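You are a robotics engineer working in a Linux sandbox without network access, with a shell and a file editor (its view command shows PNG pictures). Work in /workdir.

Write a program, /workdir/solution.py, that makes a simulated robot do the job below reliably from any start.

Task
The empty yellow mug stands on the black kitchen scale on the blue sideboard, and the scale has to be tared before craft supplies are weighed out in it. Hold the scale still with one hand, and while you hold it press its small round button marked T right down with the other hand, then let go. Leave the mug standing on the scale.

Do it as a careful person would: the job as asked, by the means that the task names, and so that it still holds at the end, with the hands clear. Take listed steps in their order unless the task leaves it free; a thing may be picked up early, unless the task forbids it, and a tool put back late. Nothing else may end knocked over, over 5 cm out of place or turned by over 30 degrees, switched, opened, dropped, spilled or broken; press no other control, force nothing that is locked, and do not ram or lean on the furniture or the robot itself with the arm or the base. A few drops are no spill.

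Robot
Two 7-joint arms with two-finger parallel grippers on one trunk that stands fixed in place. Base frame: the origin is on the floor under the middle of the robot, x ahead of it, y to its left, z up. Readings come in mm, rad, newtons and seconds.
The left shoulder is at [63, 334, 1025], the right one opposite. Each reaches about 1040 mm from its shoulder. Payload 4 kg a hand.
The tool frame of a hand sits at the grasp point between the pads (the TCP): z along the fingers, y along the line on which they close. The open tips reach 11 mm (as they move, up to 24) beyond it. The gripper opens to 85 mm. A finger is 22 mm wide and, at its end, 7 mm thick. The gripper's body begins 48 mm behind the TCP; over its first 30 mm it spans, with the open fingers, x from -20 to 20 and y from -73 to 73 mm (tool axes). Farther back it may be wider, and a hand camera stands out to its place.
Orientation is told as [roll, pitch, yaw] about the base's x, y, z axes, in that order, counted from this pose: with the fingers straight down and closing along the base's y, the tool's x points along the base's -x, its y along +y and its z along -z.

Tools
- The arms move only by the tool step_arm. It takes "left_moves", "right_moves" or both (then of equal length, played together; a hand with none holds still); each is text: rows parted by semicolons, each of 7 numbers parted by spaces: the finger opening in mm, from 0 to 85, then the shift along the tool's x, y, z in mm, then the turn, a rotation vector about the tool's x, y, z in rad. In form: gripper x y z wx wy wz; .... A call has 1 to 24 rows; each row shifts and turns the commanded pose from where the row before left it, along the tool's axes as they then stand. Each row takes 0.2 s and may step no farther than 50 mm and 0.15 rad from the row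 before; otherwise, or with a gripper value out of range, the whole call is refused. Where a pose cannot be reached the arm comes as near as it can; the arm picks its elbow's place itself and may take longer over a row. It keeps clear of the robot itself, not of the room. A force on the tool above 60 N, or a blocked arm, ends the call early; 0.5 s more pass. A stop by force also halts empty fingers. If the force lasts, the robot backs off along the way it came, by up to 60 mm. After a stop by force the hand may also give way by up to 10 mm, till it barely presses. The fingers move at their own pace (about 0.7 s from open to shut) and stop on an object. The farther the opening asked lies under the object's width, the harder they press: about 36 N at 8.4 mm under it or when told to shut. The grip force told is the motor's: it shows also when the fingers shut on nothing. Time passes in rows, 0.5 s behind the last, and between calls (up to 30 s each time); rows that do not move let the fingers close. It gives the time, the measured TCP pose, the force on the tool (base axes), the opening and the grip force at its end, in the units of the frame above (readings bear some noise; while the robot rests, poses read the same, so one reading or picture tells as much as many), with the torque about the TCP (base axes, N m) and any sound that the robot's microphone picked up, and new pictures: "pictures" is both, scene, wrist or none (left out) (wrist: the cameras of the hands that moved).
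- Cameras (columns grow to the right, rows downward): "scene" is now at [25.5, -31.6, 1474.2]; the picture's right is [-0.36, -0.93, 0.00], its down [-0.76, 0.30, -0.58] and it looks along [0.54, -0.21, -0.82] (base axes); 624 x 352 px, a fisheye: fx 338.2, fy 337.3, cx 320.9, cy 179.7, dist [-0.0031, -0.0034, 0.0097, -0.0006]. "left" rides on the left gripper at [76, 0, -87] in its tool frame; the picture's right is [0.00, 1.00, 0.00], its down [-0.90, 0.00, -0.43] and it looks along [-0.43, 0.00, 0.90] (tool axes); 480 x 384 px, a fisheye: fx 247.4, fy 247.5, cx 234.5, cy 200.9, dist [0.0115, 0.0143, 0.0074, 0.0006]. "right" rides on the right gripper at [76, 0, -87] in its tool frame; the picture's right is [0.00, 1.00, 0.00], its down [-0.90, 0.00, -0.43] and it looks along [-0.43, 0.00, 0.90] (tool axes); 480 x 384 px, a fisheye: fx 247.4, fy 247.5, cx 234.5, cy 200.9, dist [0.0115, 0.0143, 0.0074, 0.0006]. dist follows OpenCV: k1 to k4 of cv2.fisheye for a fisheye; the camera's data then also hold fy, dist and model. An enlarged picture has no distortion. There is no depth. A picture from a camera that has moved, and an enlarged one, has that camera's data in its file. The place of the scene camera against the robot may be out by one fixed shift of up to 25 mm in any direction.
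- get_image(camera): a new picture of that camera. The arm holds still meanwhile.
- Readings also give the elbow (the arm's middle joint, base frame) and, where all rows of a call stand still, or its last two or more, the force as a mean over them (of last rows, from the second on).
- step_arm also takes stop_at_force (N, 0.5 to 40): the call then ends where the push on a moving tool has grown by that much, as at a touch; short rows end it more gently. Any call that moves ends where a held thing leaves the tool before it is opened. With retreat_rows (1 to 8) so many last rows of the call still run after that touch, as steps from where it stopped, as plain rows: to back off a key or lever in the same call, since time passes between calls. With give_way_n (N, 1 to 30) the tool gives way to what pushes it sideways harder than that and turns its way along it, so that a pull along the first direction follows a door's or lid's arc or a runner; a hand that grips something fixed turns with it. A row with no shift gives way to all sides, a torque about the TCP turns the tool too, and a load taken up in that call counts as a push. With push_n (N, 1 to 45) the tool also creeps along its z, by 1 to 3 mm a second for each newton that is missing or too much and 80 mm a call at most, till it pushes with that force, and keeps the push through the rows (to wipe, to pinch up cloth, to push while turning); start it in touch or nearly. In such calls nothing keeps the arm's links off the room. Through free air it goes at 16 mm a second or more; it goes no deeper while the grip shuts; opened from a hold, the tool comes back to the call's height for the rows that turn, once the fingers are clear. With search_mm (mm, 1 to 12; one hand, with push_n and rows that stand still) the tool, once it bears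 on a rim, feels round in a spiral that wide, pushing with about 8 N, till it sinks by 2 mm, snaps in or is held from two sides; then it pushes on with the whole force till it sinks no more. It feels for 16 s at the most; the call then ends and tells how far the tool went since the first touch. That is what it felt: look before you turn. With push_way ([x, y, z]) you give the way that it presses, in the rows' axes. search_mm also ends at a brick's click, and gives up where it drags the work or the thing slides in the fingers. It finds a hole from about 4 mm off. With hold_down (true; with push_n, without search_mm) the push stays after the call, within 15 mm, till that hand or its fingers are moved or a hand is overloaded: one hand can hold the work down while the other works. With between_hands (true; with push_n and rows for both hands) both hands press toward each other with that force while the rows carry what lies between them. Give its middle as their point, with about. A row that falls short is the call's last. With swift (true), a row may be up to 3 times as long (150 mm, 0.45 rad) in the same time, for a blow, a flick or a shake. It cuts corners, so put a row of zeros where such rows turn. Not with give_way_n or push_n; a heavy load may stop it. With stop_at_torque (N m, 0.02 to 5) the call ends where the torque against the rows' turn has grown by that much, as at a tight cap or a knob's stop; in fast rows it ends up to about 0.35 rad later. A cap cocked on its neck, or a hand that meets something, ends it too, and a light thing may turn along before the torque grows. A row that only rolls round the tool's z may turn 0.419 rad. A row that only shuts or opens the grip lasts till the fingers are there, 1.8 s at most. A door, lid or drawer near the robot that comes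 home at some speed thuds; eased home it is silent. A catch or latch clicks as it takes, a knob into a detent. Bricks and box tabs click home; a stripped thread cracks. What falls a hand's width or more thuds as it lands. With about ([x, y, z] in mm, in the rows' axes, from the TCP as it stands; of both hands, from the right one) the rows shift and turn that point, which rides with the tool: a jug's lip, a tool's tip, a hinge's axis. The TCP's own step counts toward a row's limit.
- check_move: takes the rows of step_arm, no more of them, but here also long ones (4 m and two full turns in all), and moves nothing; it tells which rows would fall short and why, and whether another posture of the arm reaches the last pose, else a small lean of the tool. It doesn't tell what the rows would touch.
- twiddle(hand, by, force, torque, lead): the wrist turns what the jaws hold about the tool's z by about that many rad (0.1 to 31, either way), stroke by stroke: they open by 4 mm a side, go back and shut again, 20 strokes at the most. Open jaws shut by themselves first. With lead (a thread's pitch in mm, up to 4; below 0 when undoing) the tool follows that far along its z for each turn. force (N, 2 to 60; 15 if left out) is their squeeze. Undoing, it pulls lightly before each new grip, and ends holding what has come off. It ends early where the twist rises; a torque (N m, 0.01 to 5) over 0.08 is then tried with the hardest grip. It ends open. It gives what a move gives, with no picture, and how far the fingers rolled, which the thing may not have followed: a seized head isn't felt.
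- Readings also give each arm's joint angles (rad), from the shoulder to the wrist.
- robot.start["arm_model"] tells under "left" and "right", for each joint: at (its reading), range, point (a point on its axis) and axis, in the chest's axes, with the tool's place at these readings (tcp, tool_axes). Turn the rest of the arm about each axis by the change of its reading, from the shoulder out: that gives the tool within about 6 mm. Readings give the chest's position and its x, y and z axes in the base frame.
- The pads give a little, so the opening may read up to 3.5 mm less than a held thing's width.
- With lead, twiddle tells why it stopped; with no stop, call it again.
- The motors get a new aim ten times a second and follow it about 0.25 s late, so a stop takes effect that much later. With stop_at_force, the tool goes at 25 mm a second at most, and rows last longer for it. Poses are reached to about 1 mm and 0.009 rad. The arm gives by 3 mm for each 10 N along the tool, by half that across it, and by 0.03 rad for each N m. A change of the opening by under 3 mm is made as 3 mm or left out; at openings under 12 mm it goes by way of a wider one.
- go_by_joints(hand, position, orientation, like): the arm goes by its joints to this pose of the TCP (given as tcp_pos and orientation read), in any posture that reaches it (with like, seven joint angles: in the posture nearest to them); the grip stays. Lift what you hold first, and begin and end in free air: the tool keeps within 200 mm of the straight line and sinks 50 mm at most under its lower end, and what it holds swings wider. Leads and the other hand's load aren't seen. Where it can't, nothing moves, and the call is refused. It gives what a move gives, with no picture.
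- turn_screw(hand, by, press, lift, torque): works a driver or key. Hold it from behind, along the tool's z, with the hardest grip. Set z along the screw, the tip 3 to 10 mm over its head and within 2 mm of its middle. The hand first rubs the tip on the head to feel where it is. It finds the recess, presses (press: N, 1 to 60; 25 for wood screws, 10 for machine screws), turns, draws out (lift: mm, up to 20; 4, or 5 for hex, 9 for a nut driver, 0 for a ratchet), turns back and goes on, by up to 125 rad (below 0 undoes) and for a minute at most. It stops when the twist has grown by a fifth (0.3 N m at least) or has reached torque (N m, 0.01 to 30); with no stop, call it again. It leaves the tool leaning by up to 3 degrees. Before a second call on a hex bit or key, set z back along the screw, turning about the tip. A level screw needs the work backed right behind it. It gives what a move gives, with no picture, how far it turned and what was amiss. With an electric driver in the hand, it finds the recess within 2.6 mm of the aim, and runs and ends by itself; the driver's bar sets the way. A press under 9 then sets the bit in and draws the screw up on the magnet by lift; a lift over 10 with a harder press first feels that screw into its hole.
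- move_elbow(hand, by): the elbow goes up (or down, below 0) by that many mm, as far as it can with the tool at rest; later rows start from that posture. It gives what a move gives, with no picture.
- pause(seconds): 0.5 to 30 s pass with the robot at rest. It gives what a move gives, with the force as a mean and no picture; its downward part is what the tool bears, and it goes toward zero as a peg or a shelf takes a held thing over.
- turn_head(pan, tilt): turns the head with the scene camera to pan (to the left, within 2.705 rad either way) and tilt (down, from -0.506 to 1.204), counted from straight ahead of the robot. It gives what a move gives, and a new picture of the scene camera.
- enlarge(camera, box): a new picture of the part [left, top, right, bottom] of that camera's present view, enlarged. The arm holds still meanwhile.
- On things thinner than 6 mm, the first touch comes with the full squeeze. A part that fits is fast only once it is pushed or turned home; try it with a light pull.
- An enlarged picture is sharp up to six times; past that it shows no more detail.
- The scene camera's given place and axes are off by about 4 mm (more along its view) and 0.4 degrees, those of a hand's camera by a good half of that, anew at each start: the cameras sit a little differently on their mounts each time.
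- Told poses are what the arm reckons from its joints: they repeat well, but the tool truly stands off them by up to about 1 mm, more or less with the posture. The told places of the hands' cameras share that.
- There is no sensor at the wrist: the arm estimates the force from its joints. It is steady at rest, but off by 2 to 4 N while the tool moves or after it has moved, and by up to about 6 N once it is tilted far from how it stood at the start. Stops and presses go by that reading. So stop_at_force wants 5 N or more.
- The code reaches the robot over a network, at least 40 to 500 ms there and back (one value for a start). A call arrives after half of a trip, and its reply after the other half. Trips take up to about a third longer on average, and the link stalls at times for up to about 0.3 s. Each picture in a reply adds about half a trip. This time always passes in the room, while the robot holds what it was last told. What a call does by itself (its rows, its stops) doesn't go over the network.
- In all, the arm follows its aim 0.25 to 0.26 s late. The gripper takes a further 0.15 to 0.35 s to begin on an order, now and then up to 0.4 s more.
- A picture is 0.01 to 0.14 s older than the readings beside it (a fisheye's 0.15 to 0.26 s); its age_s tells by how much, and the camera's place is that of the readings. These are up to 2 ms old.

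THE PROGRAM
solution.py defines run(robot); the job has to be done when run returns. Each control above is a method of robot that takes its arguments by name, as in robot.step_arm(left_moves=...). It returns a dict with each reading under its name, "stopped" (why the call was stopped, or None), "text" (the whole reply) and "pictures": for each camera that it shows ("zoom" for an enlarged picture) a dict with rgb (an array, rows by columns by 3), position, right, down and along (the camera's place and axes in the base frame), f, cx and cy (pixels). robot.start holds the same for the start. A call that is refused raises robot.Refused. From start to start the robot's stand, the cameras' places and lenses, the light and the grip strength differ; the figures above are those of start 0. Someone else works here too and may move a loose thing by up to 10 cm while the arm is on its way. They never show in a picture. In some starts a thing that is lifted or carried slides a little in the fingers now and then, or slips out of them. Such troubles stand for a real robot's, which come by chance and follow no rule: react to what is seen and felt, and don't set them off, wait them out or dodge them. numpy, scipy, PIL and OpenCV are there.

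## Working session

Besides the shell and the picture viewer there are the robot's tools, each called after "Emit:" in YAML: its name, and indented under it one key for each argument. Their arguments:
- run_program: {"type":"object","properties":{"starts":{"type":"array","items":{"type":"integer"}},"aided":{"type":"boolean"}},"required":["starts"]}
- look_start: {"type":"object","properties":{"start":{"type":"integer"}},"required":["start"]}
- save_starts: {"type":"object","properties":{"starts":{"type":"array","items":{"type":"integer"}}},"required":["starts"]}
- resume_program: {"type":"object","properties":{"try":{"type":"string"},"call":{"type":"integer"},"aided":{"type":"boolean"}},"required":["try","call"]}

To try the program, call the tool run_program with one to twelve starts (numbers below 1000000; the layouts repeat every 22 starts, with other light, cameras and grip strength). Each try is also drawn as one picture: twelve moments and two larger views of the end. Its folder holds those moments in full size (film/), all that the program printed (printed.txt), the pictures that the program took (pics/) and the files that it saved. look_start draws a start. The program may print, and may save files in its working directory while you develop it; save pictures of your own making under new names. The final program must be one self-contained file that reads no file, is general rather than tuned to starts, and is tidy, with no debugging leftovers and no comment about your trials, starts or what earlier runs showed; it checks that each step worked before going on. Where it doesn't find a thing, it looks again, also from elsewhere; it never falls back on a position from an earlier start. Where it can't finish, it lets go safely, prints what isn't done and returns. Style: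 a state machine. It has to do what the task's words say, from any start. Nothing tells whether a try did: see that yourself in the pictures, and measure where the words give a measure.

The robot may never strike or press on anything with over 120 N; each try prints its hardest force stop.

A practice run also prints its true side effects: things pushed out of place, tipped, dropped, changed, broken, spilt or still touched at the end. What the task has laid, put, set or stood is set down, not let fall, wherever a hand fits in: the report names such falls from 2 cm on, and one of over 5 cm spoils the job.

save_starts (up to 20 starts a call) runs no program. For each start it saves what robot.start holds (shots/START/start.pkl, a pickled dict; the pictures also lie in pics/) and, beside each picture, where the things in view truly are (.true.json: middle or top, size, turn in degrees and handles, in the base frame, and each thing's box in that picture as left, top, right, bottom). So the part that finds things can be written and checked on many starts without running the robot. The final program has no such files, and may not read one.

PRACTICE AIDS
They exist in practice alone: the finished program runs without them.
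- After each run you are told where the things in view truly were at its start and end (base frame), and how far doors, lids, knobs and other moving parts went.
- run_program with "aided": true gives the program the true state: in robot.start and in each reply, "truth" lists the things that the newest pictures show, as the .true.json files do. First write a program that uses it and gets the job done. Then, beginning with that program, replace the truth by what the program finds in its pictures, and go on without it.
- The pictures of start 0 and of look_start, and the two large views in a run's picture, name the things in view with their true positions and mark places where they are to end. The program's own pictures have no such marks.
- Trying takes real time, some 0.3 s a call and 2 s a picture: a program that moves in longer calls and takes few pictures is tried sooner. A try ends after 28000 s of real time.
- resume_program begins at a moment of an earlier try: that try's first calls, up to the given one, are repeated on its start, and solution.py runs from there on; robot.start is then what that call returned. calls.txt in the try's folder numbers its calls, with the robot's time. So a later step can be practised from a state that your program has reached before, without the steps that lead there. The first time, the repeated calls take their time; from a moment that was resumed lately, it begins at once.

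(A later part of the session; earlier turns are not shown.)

Emit:
run_program:
  starts: [7351,18427,52913,130777,271828,314159,421337,577215,618033,707106,866025,999331]

```text
start 7351: the program ran to its end; ended at 41 s after 37 calls; force stops 0; side effects: none; picture: runs/012_start7351/film.png
truly, at the start (base frame, mm): kitchen scale middle [668.0, -30.0, 829.0], turned -90.0 degrees; thread spool middle [598.0, 120.0, 841.0], turned 90.0 degrees; thread spool middle [598.0, 220.0, 841.0], turned 90.0 degrees; thread spool middle [633.0, 170.0, 841.0], turned 90.0 degrees
truly, at the end (base frame, mm): kitchen scale middle [668.0, -30.0, 829.0], turned -90.0 degrees; kitchen scale tare button middle [582.0, -85.0, 839.0], slid to -0.0 (shut 0.0, open 2.0); thread spool middle [598.0, 120.0, 841.0], turned 90.0 degrees; thread spool middle [598.0, 220.0, 841.0], turned 90.0 degrees; thread spool middle [633.0, 170.0, 841.0], turned 90.0 degrees
truly, parts that move: kitchen scale tare button slides from 0 (shut) to 2 (open) mm: -0 at the start, -0 to 2 on the way, -0 at the end; dial turns from 0 (shut) to 355 (open) degrees: 0 at the start, 0 to 0 on the way, 0 at the end; top craft sideboard drawer slides from 0 (shut) to 368 (open) mm: 0 at the start, 0 to 0 on the way, 0 at the end; right craft sideboard door turns from 0 (shut) to 108 (open) degrees: 0 at the start, 0 to 0 on the way, 0 at the end
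Done: the scale reads 0 g with the mug on it, and the hands are clear.

start 18427: the program ran to its end; ended at 45 s after 37 calls; force stops 0; side effects: none; picture: runs/012_start18427/film.png
truly, at the start (base frame, mm): kitchen scale middle [668.0, 70.0, 829.0], turned -90.0 degrees; kitchen scale tare button middle [582.0, 15.0, 839.0], slid to -0.0 (shut 0.0, open 2.0); thread spool middle [598.0, 220.0, 841.0], turned 90.0 degrees; thread spool middle [598.0, 320.0, 841.0], turned 90.0 degrees; thread spool middle [633.0, 270.0, 841.0], turned 90.0 degrees; mug middle [686.0, 88.0, 885.0], turned 90.0 degrees; tape measure middle [638.0, 430.0, 853.0], turned -90.0 degrees
truly, at the end (base frame, mm): kitchen scale middle [668.0, 70.0, 829.0], turned -90.0 degrees; kitchen scale tare button middle [582.0, 15.0, 839.0], slid to -0.0 (shut 0.0, open 2.0); thread spool middle [598.0, 220.0, 841.0], turned 90.0 degrees; thread spool middle [598.0, 320.0, 841.0], turned 90.0 degrees; thread spool middle [633.0, 270.0, 841.0], turned 90.0 degrees; mug middle [686.0, 88.0, 885.0], turned 90.0 degrees; tape measure middle [638.0, 430.0, 853.0], turned -90.0 degrees
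truly, parts that move: kitchen scale tare button slides from 0 (shut) to 2 (open) mm: -0 at the start, -0 to 2 on the way, -0 at the end; dial turns from 0 (shut) to 355 (open) degrees: 0 at the start, 0 to 0 on the way, 0 at the end; top craft sideboard drawer slides from 0 (shut) to 368 (open) mm: 0 at the start, 0 to 0 on the way, 0 at the end
Done: the scale reads 0 g with the mug on it, and the hands are clear.

start 52913: the program ran to its end; ended at 35 s after 37 calls; force stops 0; side effects: none; picture: runs/012_start52913/film.png
truly, at the start (base frame, mm): kitchen scale middle [668.0, -30.0, 829.0], turned -90.0 degrees; kitchen scale tare button middle [582.0, -85.0, 839.0], slid to -0.0 (shut 0.0, open 2.0); thread spool middle [598.0, 120.0, 841.0], turned 90.0 degrees; thread spool middle [598.0, 220.0, 841.0], turned 90.0 degrees; thread spool middle [633.0, 170.0, 841.0], turned 90.0 degrees; mug middle [686.0, -12.0, 885.0], turned 90.0 degrees
truly, at the end (base frame, mm): kitchen scale middle [668.0, -30.0, 829.0], turned -90.0 degrees; kitchen scale tare button middle [582.0, -85.0, 839.0], slid to -0.0 (shut 0.0, open 2.0); thread spool middle [598.0, 120.0, 841.0], turned 90.0 degrees; thread spool middle [598.0, 220.0, 841.0], turned 90.0 degrees; thread spool middle [633.0, 170.0, 841.0], turned 90.0 degrees; mug middle [686.0, -12.0, 885.0], turned 90.0 degrees
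truly, parts that move: kitchen scale tare button slides from 0 (shut) to 2 (open) mm: -0 at the start, -0 to 2 on the way, -0 at the end; dial turns from 0 (shut) to 355 (open) degrees: 0 at the start, 0 to 0 on the way, 0 at the end; top craft sideboard drawer slides from 0 (shut) to 368 (open) mm: 0 at the start, 0 to 0 on the way, 0 at the end; right craft sideboard door turns from 0 (shut) to 108 (open) degrees: 0 at the start, 0 to 0 on the way, 0 at the end
Done: the scale reads 0 g with the mug on it, and the hands are clear.

start 130777: the program ran to its end; ended at 38 s after 37 calls; force stops 0; side effects: none; picture: runs/012_start130777/film.png
truly, at the start (base frame, mm): kitchen scale middle [668.0, -30.0, 829.0], turned -90.0 degrees; kitchen scale tare button middle [582.0, -85.0, 839.0], slid to -0.0 (shut 0.0, open 2.0); thread spool middle [598.0, 120.0, 841.0], turned 90.0 degrees; thread spool middle [598.0, 220.0, 841.0], turned 90.0 degrees; thread spool middle [633.0, 170.0, 841.0], turned 90.0 degrees
truly, at the end (base frame, mm): kitchen scale middle [668.0, -30.0, 829.0], turned -90.0 degrees; kitchen scale tare button middle [582.0, -85.0, 839.0], slid to -0.0 (shut 0.0, open 2.0); thread spool middle [598.0, 120.0, 841.0], turned 90.0 degrees; thread spool middle [598.0, 220.0, 841.0], turned 90.0 degrees; thread spool middle [633.0, 170.0, 841.0], turned 90.0 degrees
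truly, parts that move: kitchen scale tare button slides from 0 (shut) to 2 (open) mm: -0 at the start, -0 to 2 on the way, -0 at the end; dial turns from 0 (shut) to 355 (open) degrees: 0 at the start, 0 to 0 on the way, 0 at the end; top craft sideboard drawer slides from 0 (shut) to 368 (open) mm: 0 at the start, 0 to 0 on the way, 0 at the end
Done: the scale reads 0 g with the mug on it, and the hands are clear.

start 271828: the program ran to its end; ended at 41 s after 37 calls; force stops 0; side effects: none; picture: runs/012_start271828/film.png
truly, at the start (base frame, mm): kitchen scale middle [668.0, 20.0, 829.0], turned -90.0 degrees; kitchen scale tare button middle [582.0, -35.0, 839.0], slid to -0.0 (shut 0.0, open 2.0); thread spool middle [598.0, 170.0, 841.0], turned 90.0 degrees; thread spool middle [598.0, 270.0, 841.0], turned 90.0 degrees; thread spool middle [633.0, 220.0, 841.0], turned 90.0 degrees; tape measure middle [638.0, 380.0, 853.0], turned -90.0 degrees; mug middle [686.0, 38.0, 885.0], turned 90.0 degrees
truly, at the end (base frame, mm): kitchen scale middle [668.0, 20.0, 829.0], turned -90.0 degrees; kitchen scale tare button middle [582.0, -35.0, 839.0], slid to -0.0 (shut 0.0, open 2.0); thread spool middle [598.0, 170.0, 841.0], turned 90.0 degrees; thread spool middle [598.0, 270.0, 841.0], turned 90.0 degrees; thread spool middle [633.0, 220.0, 841.0], turned 90.0 degrees; tape measure middle [638.0, 380.0, 853.0], turned -90.0 degrees; mug middle [686.0, 38.0, 885.0], turned 90.0 degrees
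truly, parts that move: kitchen scale tare button slides from 0 (shut) to 2 (open) mm: -0 at the start, -0 to 2 on the way, -0 at the end; dial turns from 0 (shut) to 355 (open) degrees: 0 at the start, 0 to 0 on the way, 0 at the end; top craft sideboard drawer slides from 0 (shut) to 368 (open) mm: 0 at the start, 0 to 0 on the way, 0 at the end
Done: the scale reads 0 g with the mug on it, and the hands are clear.

start 314159: the program ran to its end; ended at 35 s after 37 calls; force stops 0; side effects: none; picture: runs/012_start314159/film.png
truly, at the start (base frame, mm): kitchen scale middle [668.0, 20.0, 829.0], turned -90.0 degrees; kitchen scale tare button middle [582.0, -35.0, 839.0], slid to -0.0 (shut 0.0, open 2.0); thread spool middle [598.0, 170.0, 841.0], turned 90.0 degrees
truly, at the end (base frame, mm): kitchen scale middle [668.0, 20.0, 829.0], turned -90.0 degrees; kitchen scale tare button middle [582.0, -35.0, 839.0], slid to -0.0 (shut 0.0, open 2.0); thread spool middle [598.0, 170.0, 841.0], turned 90.0 degrees
truly, parts that move: kitchen scale tare button slides from 0 (shut) to 2 (open) mm: -0 at the start, -0 to 2 on the way, -0 at the end; dial turns from 0 (shut) to 355 (open) degrees: 0 at the start, 0 to 0 on the way, 0 at the end; top craft sideboard drawer slides from 0 (shut) to 368 (open) mm: 0 at the start, 0 to 0 on the way, 0 at the end
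Done: the scale reads 0 g with the mug on it, and the hands are clear.

start 421337: the program ran to its end; ended at 37 s after 37 calls; force stops 0; side effects: none; picture: runs/012_start421337/film.png
truly, at the start (base frame, mm): kitchen scale middle [668.0, 70.0, 829.0], turned -90.0 degrees; kitchen scale tare button middle [582.0, 15.0, 839.0], slid to -0.0 (shut 0.0, open 2.0); thread spool middle [598.0, 220.0, 841.0], turned 90.0 degrees; thread spool middle [598.0, 320.0, 841.0], turned 90.0 degrees; thread spool middle [633.0, 270.0, 841.0], turned 90.0 degrees; mug middle [686.0, 88.0, 885.0], turned 90.0 degrees; tape measure middle [638.0, 430.0, 853.0], turned -90.0 degrees
truly, at the end (base frame, mm): kitchen scale middle [668.0, 70.0, 829.0], turned -90.0 degrees; kitchen scale tare button middle [582.0, 15.0, 839.0], slid to -0.0 (shut 0.0, open 2.0); thread spool middle [598.0, 220.0, 841.0], turned 90.0 degrees; thread spool middle [598.0, 320.0, 841.0], turned 90.0 degrees; thread spool middle [633.0, 270.0, 841.0], turned 90.0 degrees; mug middle [686.0, 88.0, 885.0], turned 90.0 degrees; tape measure middle [638.0, 430.0, 853.0], turned -90.0 degrees
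truly, parts that move: kitchen scale tare button slides from 0 (shut) to 2 (open) mm: -0 at the start, -0 to 2 on the way, -0 at the end; dial turns from 0 (shut) to 355 (open) degrees: 0 at the start, 0 to 0 on the way, 0 at the end; top craft sideboard drawer slides from 0 (shut) to 368 (open) mm: 0 at the start, 0 to 0 on the way, 0 at the end; right craft sideboard door turns from 0 (shut) to 108 (open) degrees: 0 at the start, 0 to 0 on the way, 0 at the end
Done: the scale reads 0 g with the mug on it, and the hands are clear.

start 577215: the program ran to its end; ended at 39 s after 37 calls; force stops 0; side effects: none; picture: runs/012_start577215/film.png
truly, at the start (base frame, mm): kitchen scale middle [668.0, 70.0, 829.0], turned -90.0 degrees; kitchen scale tare button middle [582.0, 15.0, 839.0], slid to -0.0 (shut 0.0, open 2.0); mug middle [686.0, 88.0, 885.0], turned 90.0 degrees; thread spool middle [598.0, 220.0, 841.0], turned 90.0 degrees; thread spool middle [598.0, 320.0, 841.0], turned 90.0 degrees
truly, at the end (base frame, mm): kitchen scale middle [668.0, 70.0, 829.0], turned -90.0 degrees; kitchen scale tare button middle [582.0, 15.0, 839.0], slid to -0.0 (shut 0.0, open 2.0); mug middle [686.0, 88.0, 885.0], turned 90.0 degrees; thread spool middle [598.0, 220.0, 841.0], turned 90.0 degrees; thread spool middle [598.0, 320.0, 841.0], turned 90.0 degrees
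truly, parts that move: kitchen scale tare button slides from 0 (shut) to 2 (open) mm: -0 at the start, -0 to 2 on the way, -0 at the end; dial turns from 0 (shut) to 355 (open) degrees: 0 at the start, 0 to 0 on the way, 0 at the end; top craft sideboard drawer slides from 0 (shut) to 368 (open) mm: 0 at the start, 0 to 0 on the way, 0 at the end; right craft sideboard door turns from 0 (shut) to 108 (open) degrees: 0 at the start, 0 to 0 on the way, 0 at the end
Done: the scale reads 0 g with the mug on it, and the hands are clear.

start 618033: the program ran to its end; ended at 31 s after 36 calls; force stops 0; side effects: none; picture: runs/012_start618033/film.png
truly, at the start (base frame, mm): kitchen scale middle [668.0, -30.0, 829.0], turned -90.0 degrees; kitchen scale tare button middle [582.0, -85.0, 839.0], slid to -0.0 (shut 0.0, open 2.0); thread spool middle [598.0, 120.0, 841.0], turned 90.0 degrees; thread spool middle [598.0, 220.0, 841.0], turned 90.0 degrees; thread spool middle [633.0, 170.0, 841.0], turned 90.0 degrees; tape measure middle [638.0, 330.0, 853.0], turned -90.0 degrees; mug middle [686.0, -12.0, 885.0], turned 90.0 degrees
truly, at the end (base frame, mm): kitchen scale middle [668.0, -30.0, 829.0], turned -90.0 degrees; kitchen scale tare button middle [582.0, -85.0, 839.0], slid to -0.0 (shut 0.0, open 2.0); thread spool middle [598.0, 120.0, 841.0], turned 90.0 degrees; thread spool middle [598.0, 220.0, 841.0], turned 90.0 degrees; thread spool middle [633.0, 170.0, 841.0], turned 90.0 degrees; tape measure middle [638.0, 330.0, 853.0], turned -90.0 degrees; mug middle [686.0, -12.0, 885.0], turned 90.0 degrees
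truly, parts that move: kitchen scale tare button slides from 0 (shut) to 2 (open) mm: -0 at the start, -0 to 2 on the way, -0 at the end; dial turns from 0 (shut) to 355 (open) degrees: 0 at the start, 0 to 0 on the way, 0 at the end; top craft sideboard drawer slides from 0 (shut) to 368 (open) mm: 0 at the start, 0 to 0 on the way, 0 at the end; right craft sideboard door turns from 0 (shut) to 108 (open) degrees: 0 at the start, 0 to 0 on the way, 0 at the end
Done: the scale reads 0 g with the mug on it, and the hands are clear.

start 707106: the program ran to its end; ended at 41 s after 37 calls; force stops 0; side effects: none; picture: runs/012_start707106/film.png
truly, at the start (base frame, mm): kitchen scale middle [668.0, 70.0, 829.0], turned -90.0 degrees; kitchen scale tare button middle [582.0, 15.0, 839.0], slid to -0.0 (shut 0.0, open 2.0); thread spool middle [598.0, 220.0, 841.0], turned 90.0 degrees; thread spool middle [598.0, 320.0, 841.0], turned 90.0 degrees; thread spool middle [633.0, 270.0, 841.0], turned 90.0 degrees; mug middle [686.0, 88.0, 885.0], turned 90.0 degrees; tape measure middle [638.0, 430.0, 853.0], turned -90.0 degrees
truly, at the end (base frame, mm): kitchen scale middle [668.0, 70.0, 829.0], turned -90.0 degrees; kitchen scale tare button middle [582.0, 15.0, 839.0], slid to -0.0 (shut 0.0, open 2.0); thread spool middle [598.0, 220.0, 841.0], turned 90.0 degrees; thread spool middle [598.0, 320.0, 841.0], turned 90.0 degrees; thread spool middle [633.0, 270.0, 841.0], turned 90.0 degrees; mug middle [686.0, 88.0, 885.0], turned 90.0 degrees; tape measure middle [638.0, 430.0, 853.0], turned -90.0 degrees
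truly, parts that move: kitchen scale tare button slides from 0 (shut) to 2 (open) mm: -0 at the start, -0 to 2 on the way, -0 at the end; dial turns from 0 (shut) to 355 (open) degrees: 0 at the start, 0 to 0 on the way, 0 at the end; top craft sideboard drawer slides from 0 (shut) to 368 (open) mm: 0 at the start, 0 to 0 on the way, 0 at the end; right craft sideboard door turns from 0 (shut) to 108 (open) degrees: 0 at the start, 0 to 0 on the way, 0 at the end
Done: the scale reads 0 g with the mug on it, and the hands are clear.

start 866025: the program ran to its end; ended at 53 s after 37 calls; force stops 0; side effects: none; picture: runs/012_start866025/film.png
truly, at the start (base frame, mm): kitchen scale middle [668.0, 20.0, 829.0], turned -90.0 degrees; kitchen scale tare button middle [582.0, -35.0, 839.0], slid to -0.0 (shut 0.0, open 2.0); thread spool middle [598.0, 170.0, 841.0], turned 90.0 degrees; thread spool middle [598.0, 270.0, 841.0], turned 90.0 degrees; thread spool middle [633.0, 220.0, 841.0], turned 90.0 degrees; tape measure middle [638.0, 380.0, 853.0], turned -90.0 degrees; mug middle [686.0, 38.0, 885.0], turned 90.0 degrees
truly, at the end (base frame, mm): kitchen scale middle [668.0, 20.0, 829.0], turned -90.0 degrees; kitchen scale tare button middle [582.0, -35.0, 839.0], slid to -0.0 (shut 0.0, open 2.0); thread spool middle [598.0, 170.0, 841.0], turned 90.0 degrees; thread spool middle [598.0, 270.0, 841.0], turned 90.0 degrees; thread spool middle [633.0, 220.0, 841.0], turned 90.0 degrees; tape measure middle [638.0, 380.0, 853.0], turned -90.0 degrees; mug middle [686.0, 38.0, 885.0], turned 90.0 degrees
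truly, parts that move: kitchen scale tare button slides from 0 (shut) to 2 (open) mm: -0 at the start, -0 to 2 on the way, -0 at the end; dial turns from 0 (shut) to 355 (open) degrees: 0 at the start, 0 to 0 on the way, 0 at the end; top craft sideboard drawer slides from 0 (shut) to 368 (open) mm: 0 at the start, 0 to 0 on the way, 0 at the end; right craft sideboard door turns from 0 (shut) to 108 (open) degrees: 0 at the start, 0 to 0 on the way, 0 at the end
Done: the scale reads 0 g with the mug on it, and the hands are clear.

start 999331: the program ran to its end; ended at 37 s after 37 calls; force stops 0; side effects: none; picture: runs/012_start999331/film.png
truly, at the start (base frame, mm): kitchen scale middle [668.0, -30.0, 829.0], turned -90.0 degrees; kitchen scale tare button middle [582.0, -85.0, 839.0], slid to -0.0 (shut 0.0, open 2.0); thread spool middle [598.0, 120.0, 841.0], turned 90.0 degrees; thread spool middle [598.0, 220.0, 841.0], turned 90.0 degrees; thread spool middle [633.0, 170.0, 841.0], turned 90.0 degrees; mug middle [686.0, -12.0, 885.0], turned 90.0 degrees
truly, at the end (base frame, mm): kitchen scale middle [668.0, -30.0, 829.0], turned -90.0 degrees; kitchen scale tare button middle [582.0, -85.0, 839.0], slid to -0.0 (shut 0.0, open 2.0); thread spool middle [598.0, 120.0, 841.0], turned 90.0 degrees; thread spool middle [598.0, 220.0, 841.0], turned 90.0 degrees; thread spool middle [633.0, 170.0, 841.0], turned 90.0 degrees; mug middle [686.0, -12.0, 885.0], turned 90.0 degrees
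truly, parts that move: kitchen scale tare button slides from 0 (shut) to 2 (open) mm: -0 at the start, -0 to 2 on the way, -0 at the end; dial turns from 0 (shut) to 355 (open) degrees: 0 at the start, 0 to 0 on the way, 0 at the end; top craft sideboard drawer slides from 0 (shut) to 368 (open) mm: 0 at the start, 0 to 0 on the way, 0 at the end
Done: the scale reads 0 g with the mug on it, and the hands are clear.
```

```bash
cd /workdir && python3 audit.py 011 012 && cmp solution.py clean.py && cmp solution.py runs/012_start999331/solution.py && echo "same file as run" && grep -nE "open\(|truth|import |\.save|pickle" solution.py; cat runs/01[012]_start*/printed.txt | sort | uniq -c
```

```text
same file as run
8:import enum
9:from dataclasses import dataclass
11:import cv2
12:import numpy as np
13:from scipy.spatial.transform import Rotation
     36 Done: the scale reads 0 g with the mug on it, and the hands are clear.
```

View /workdir/m.png

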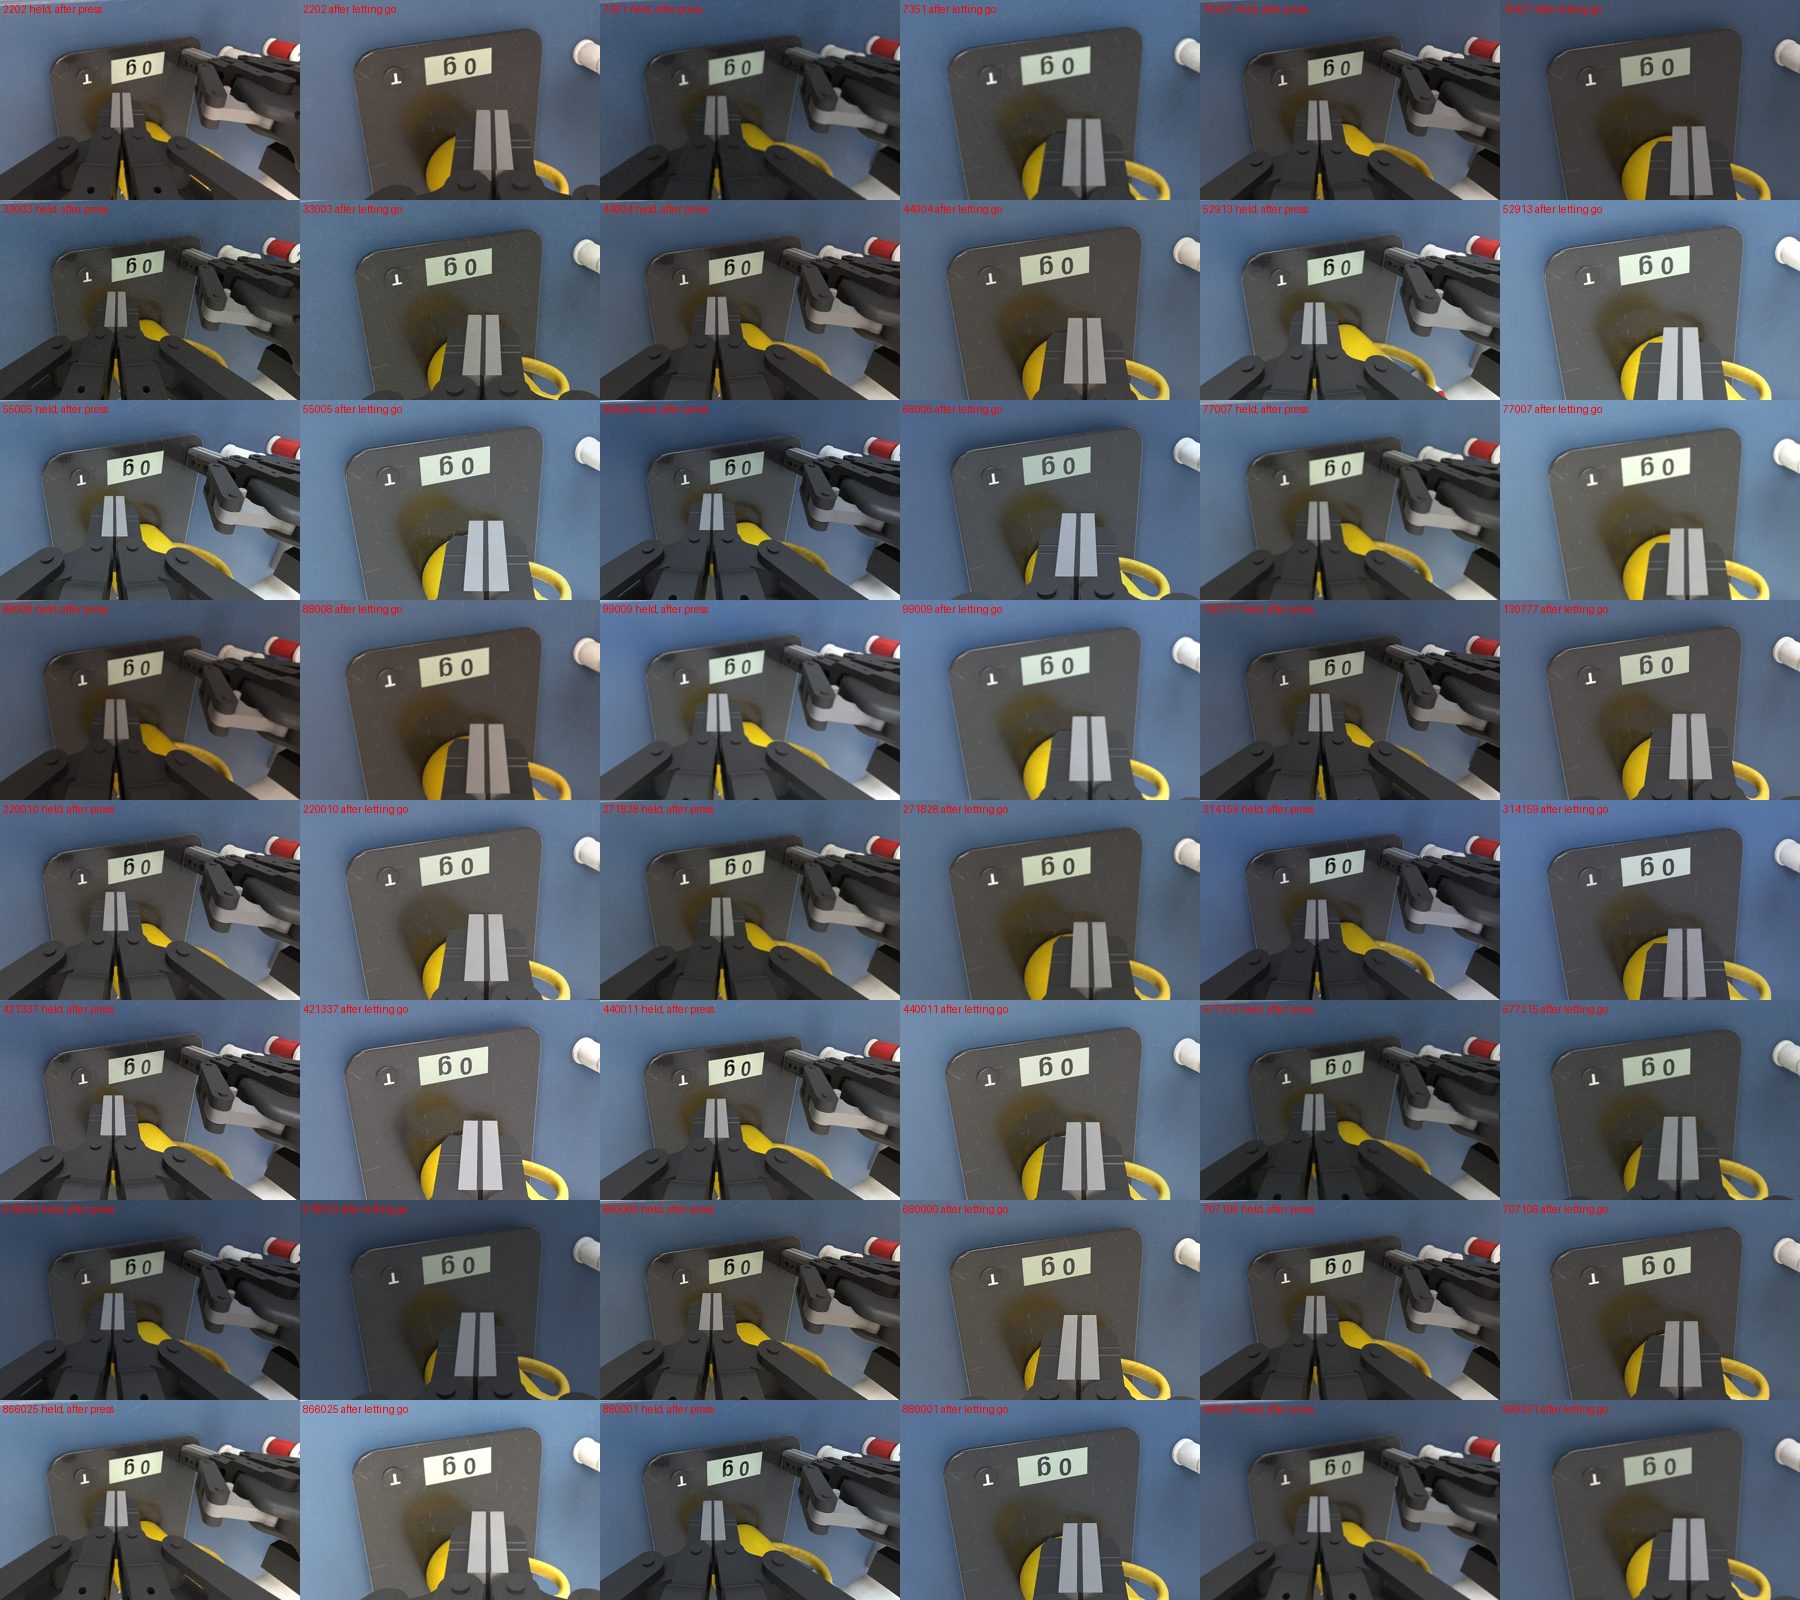

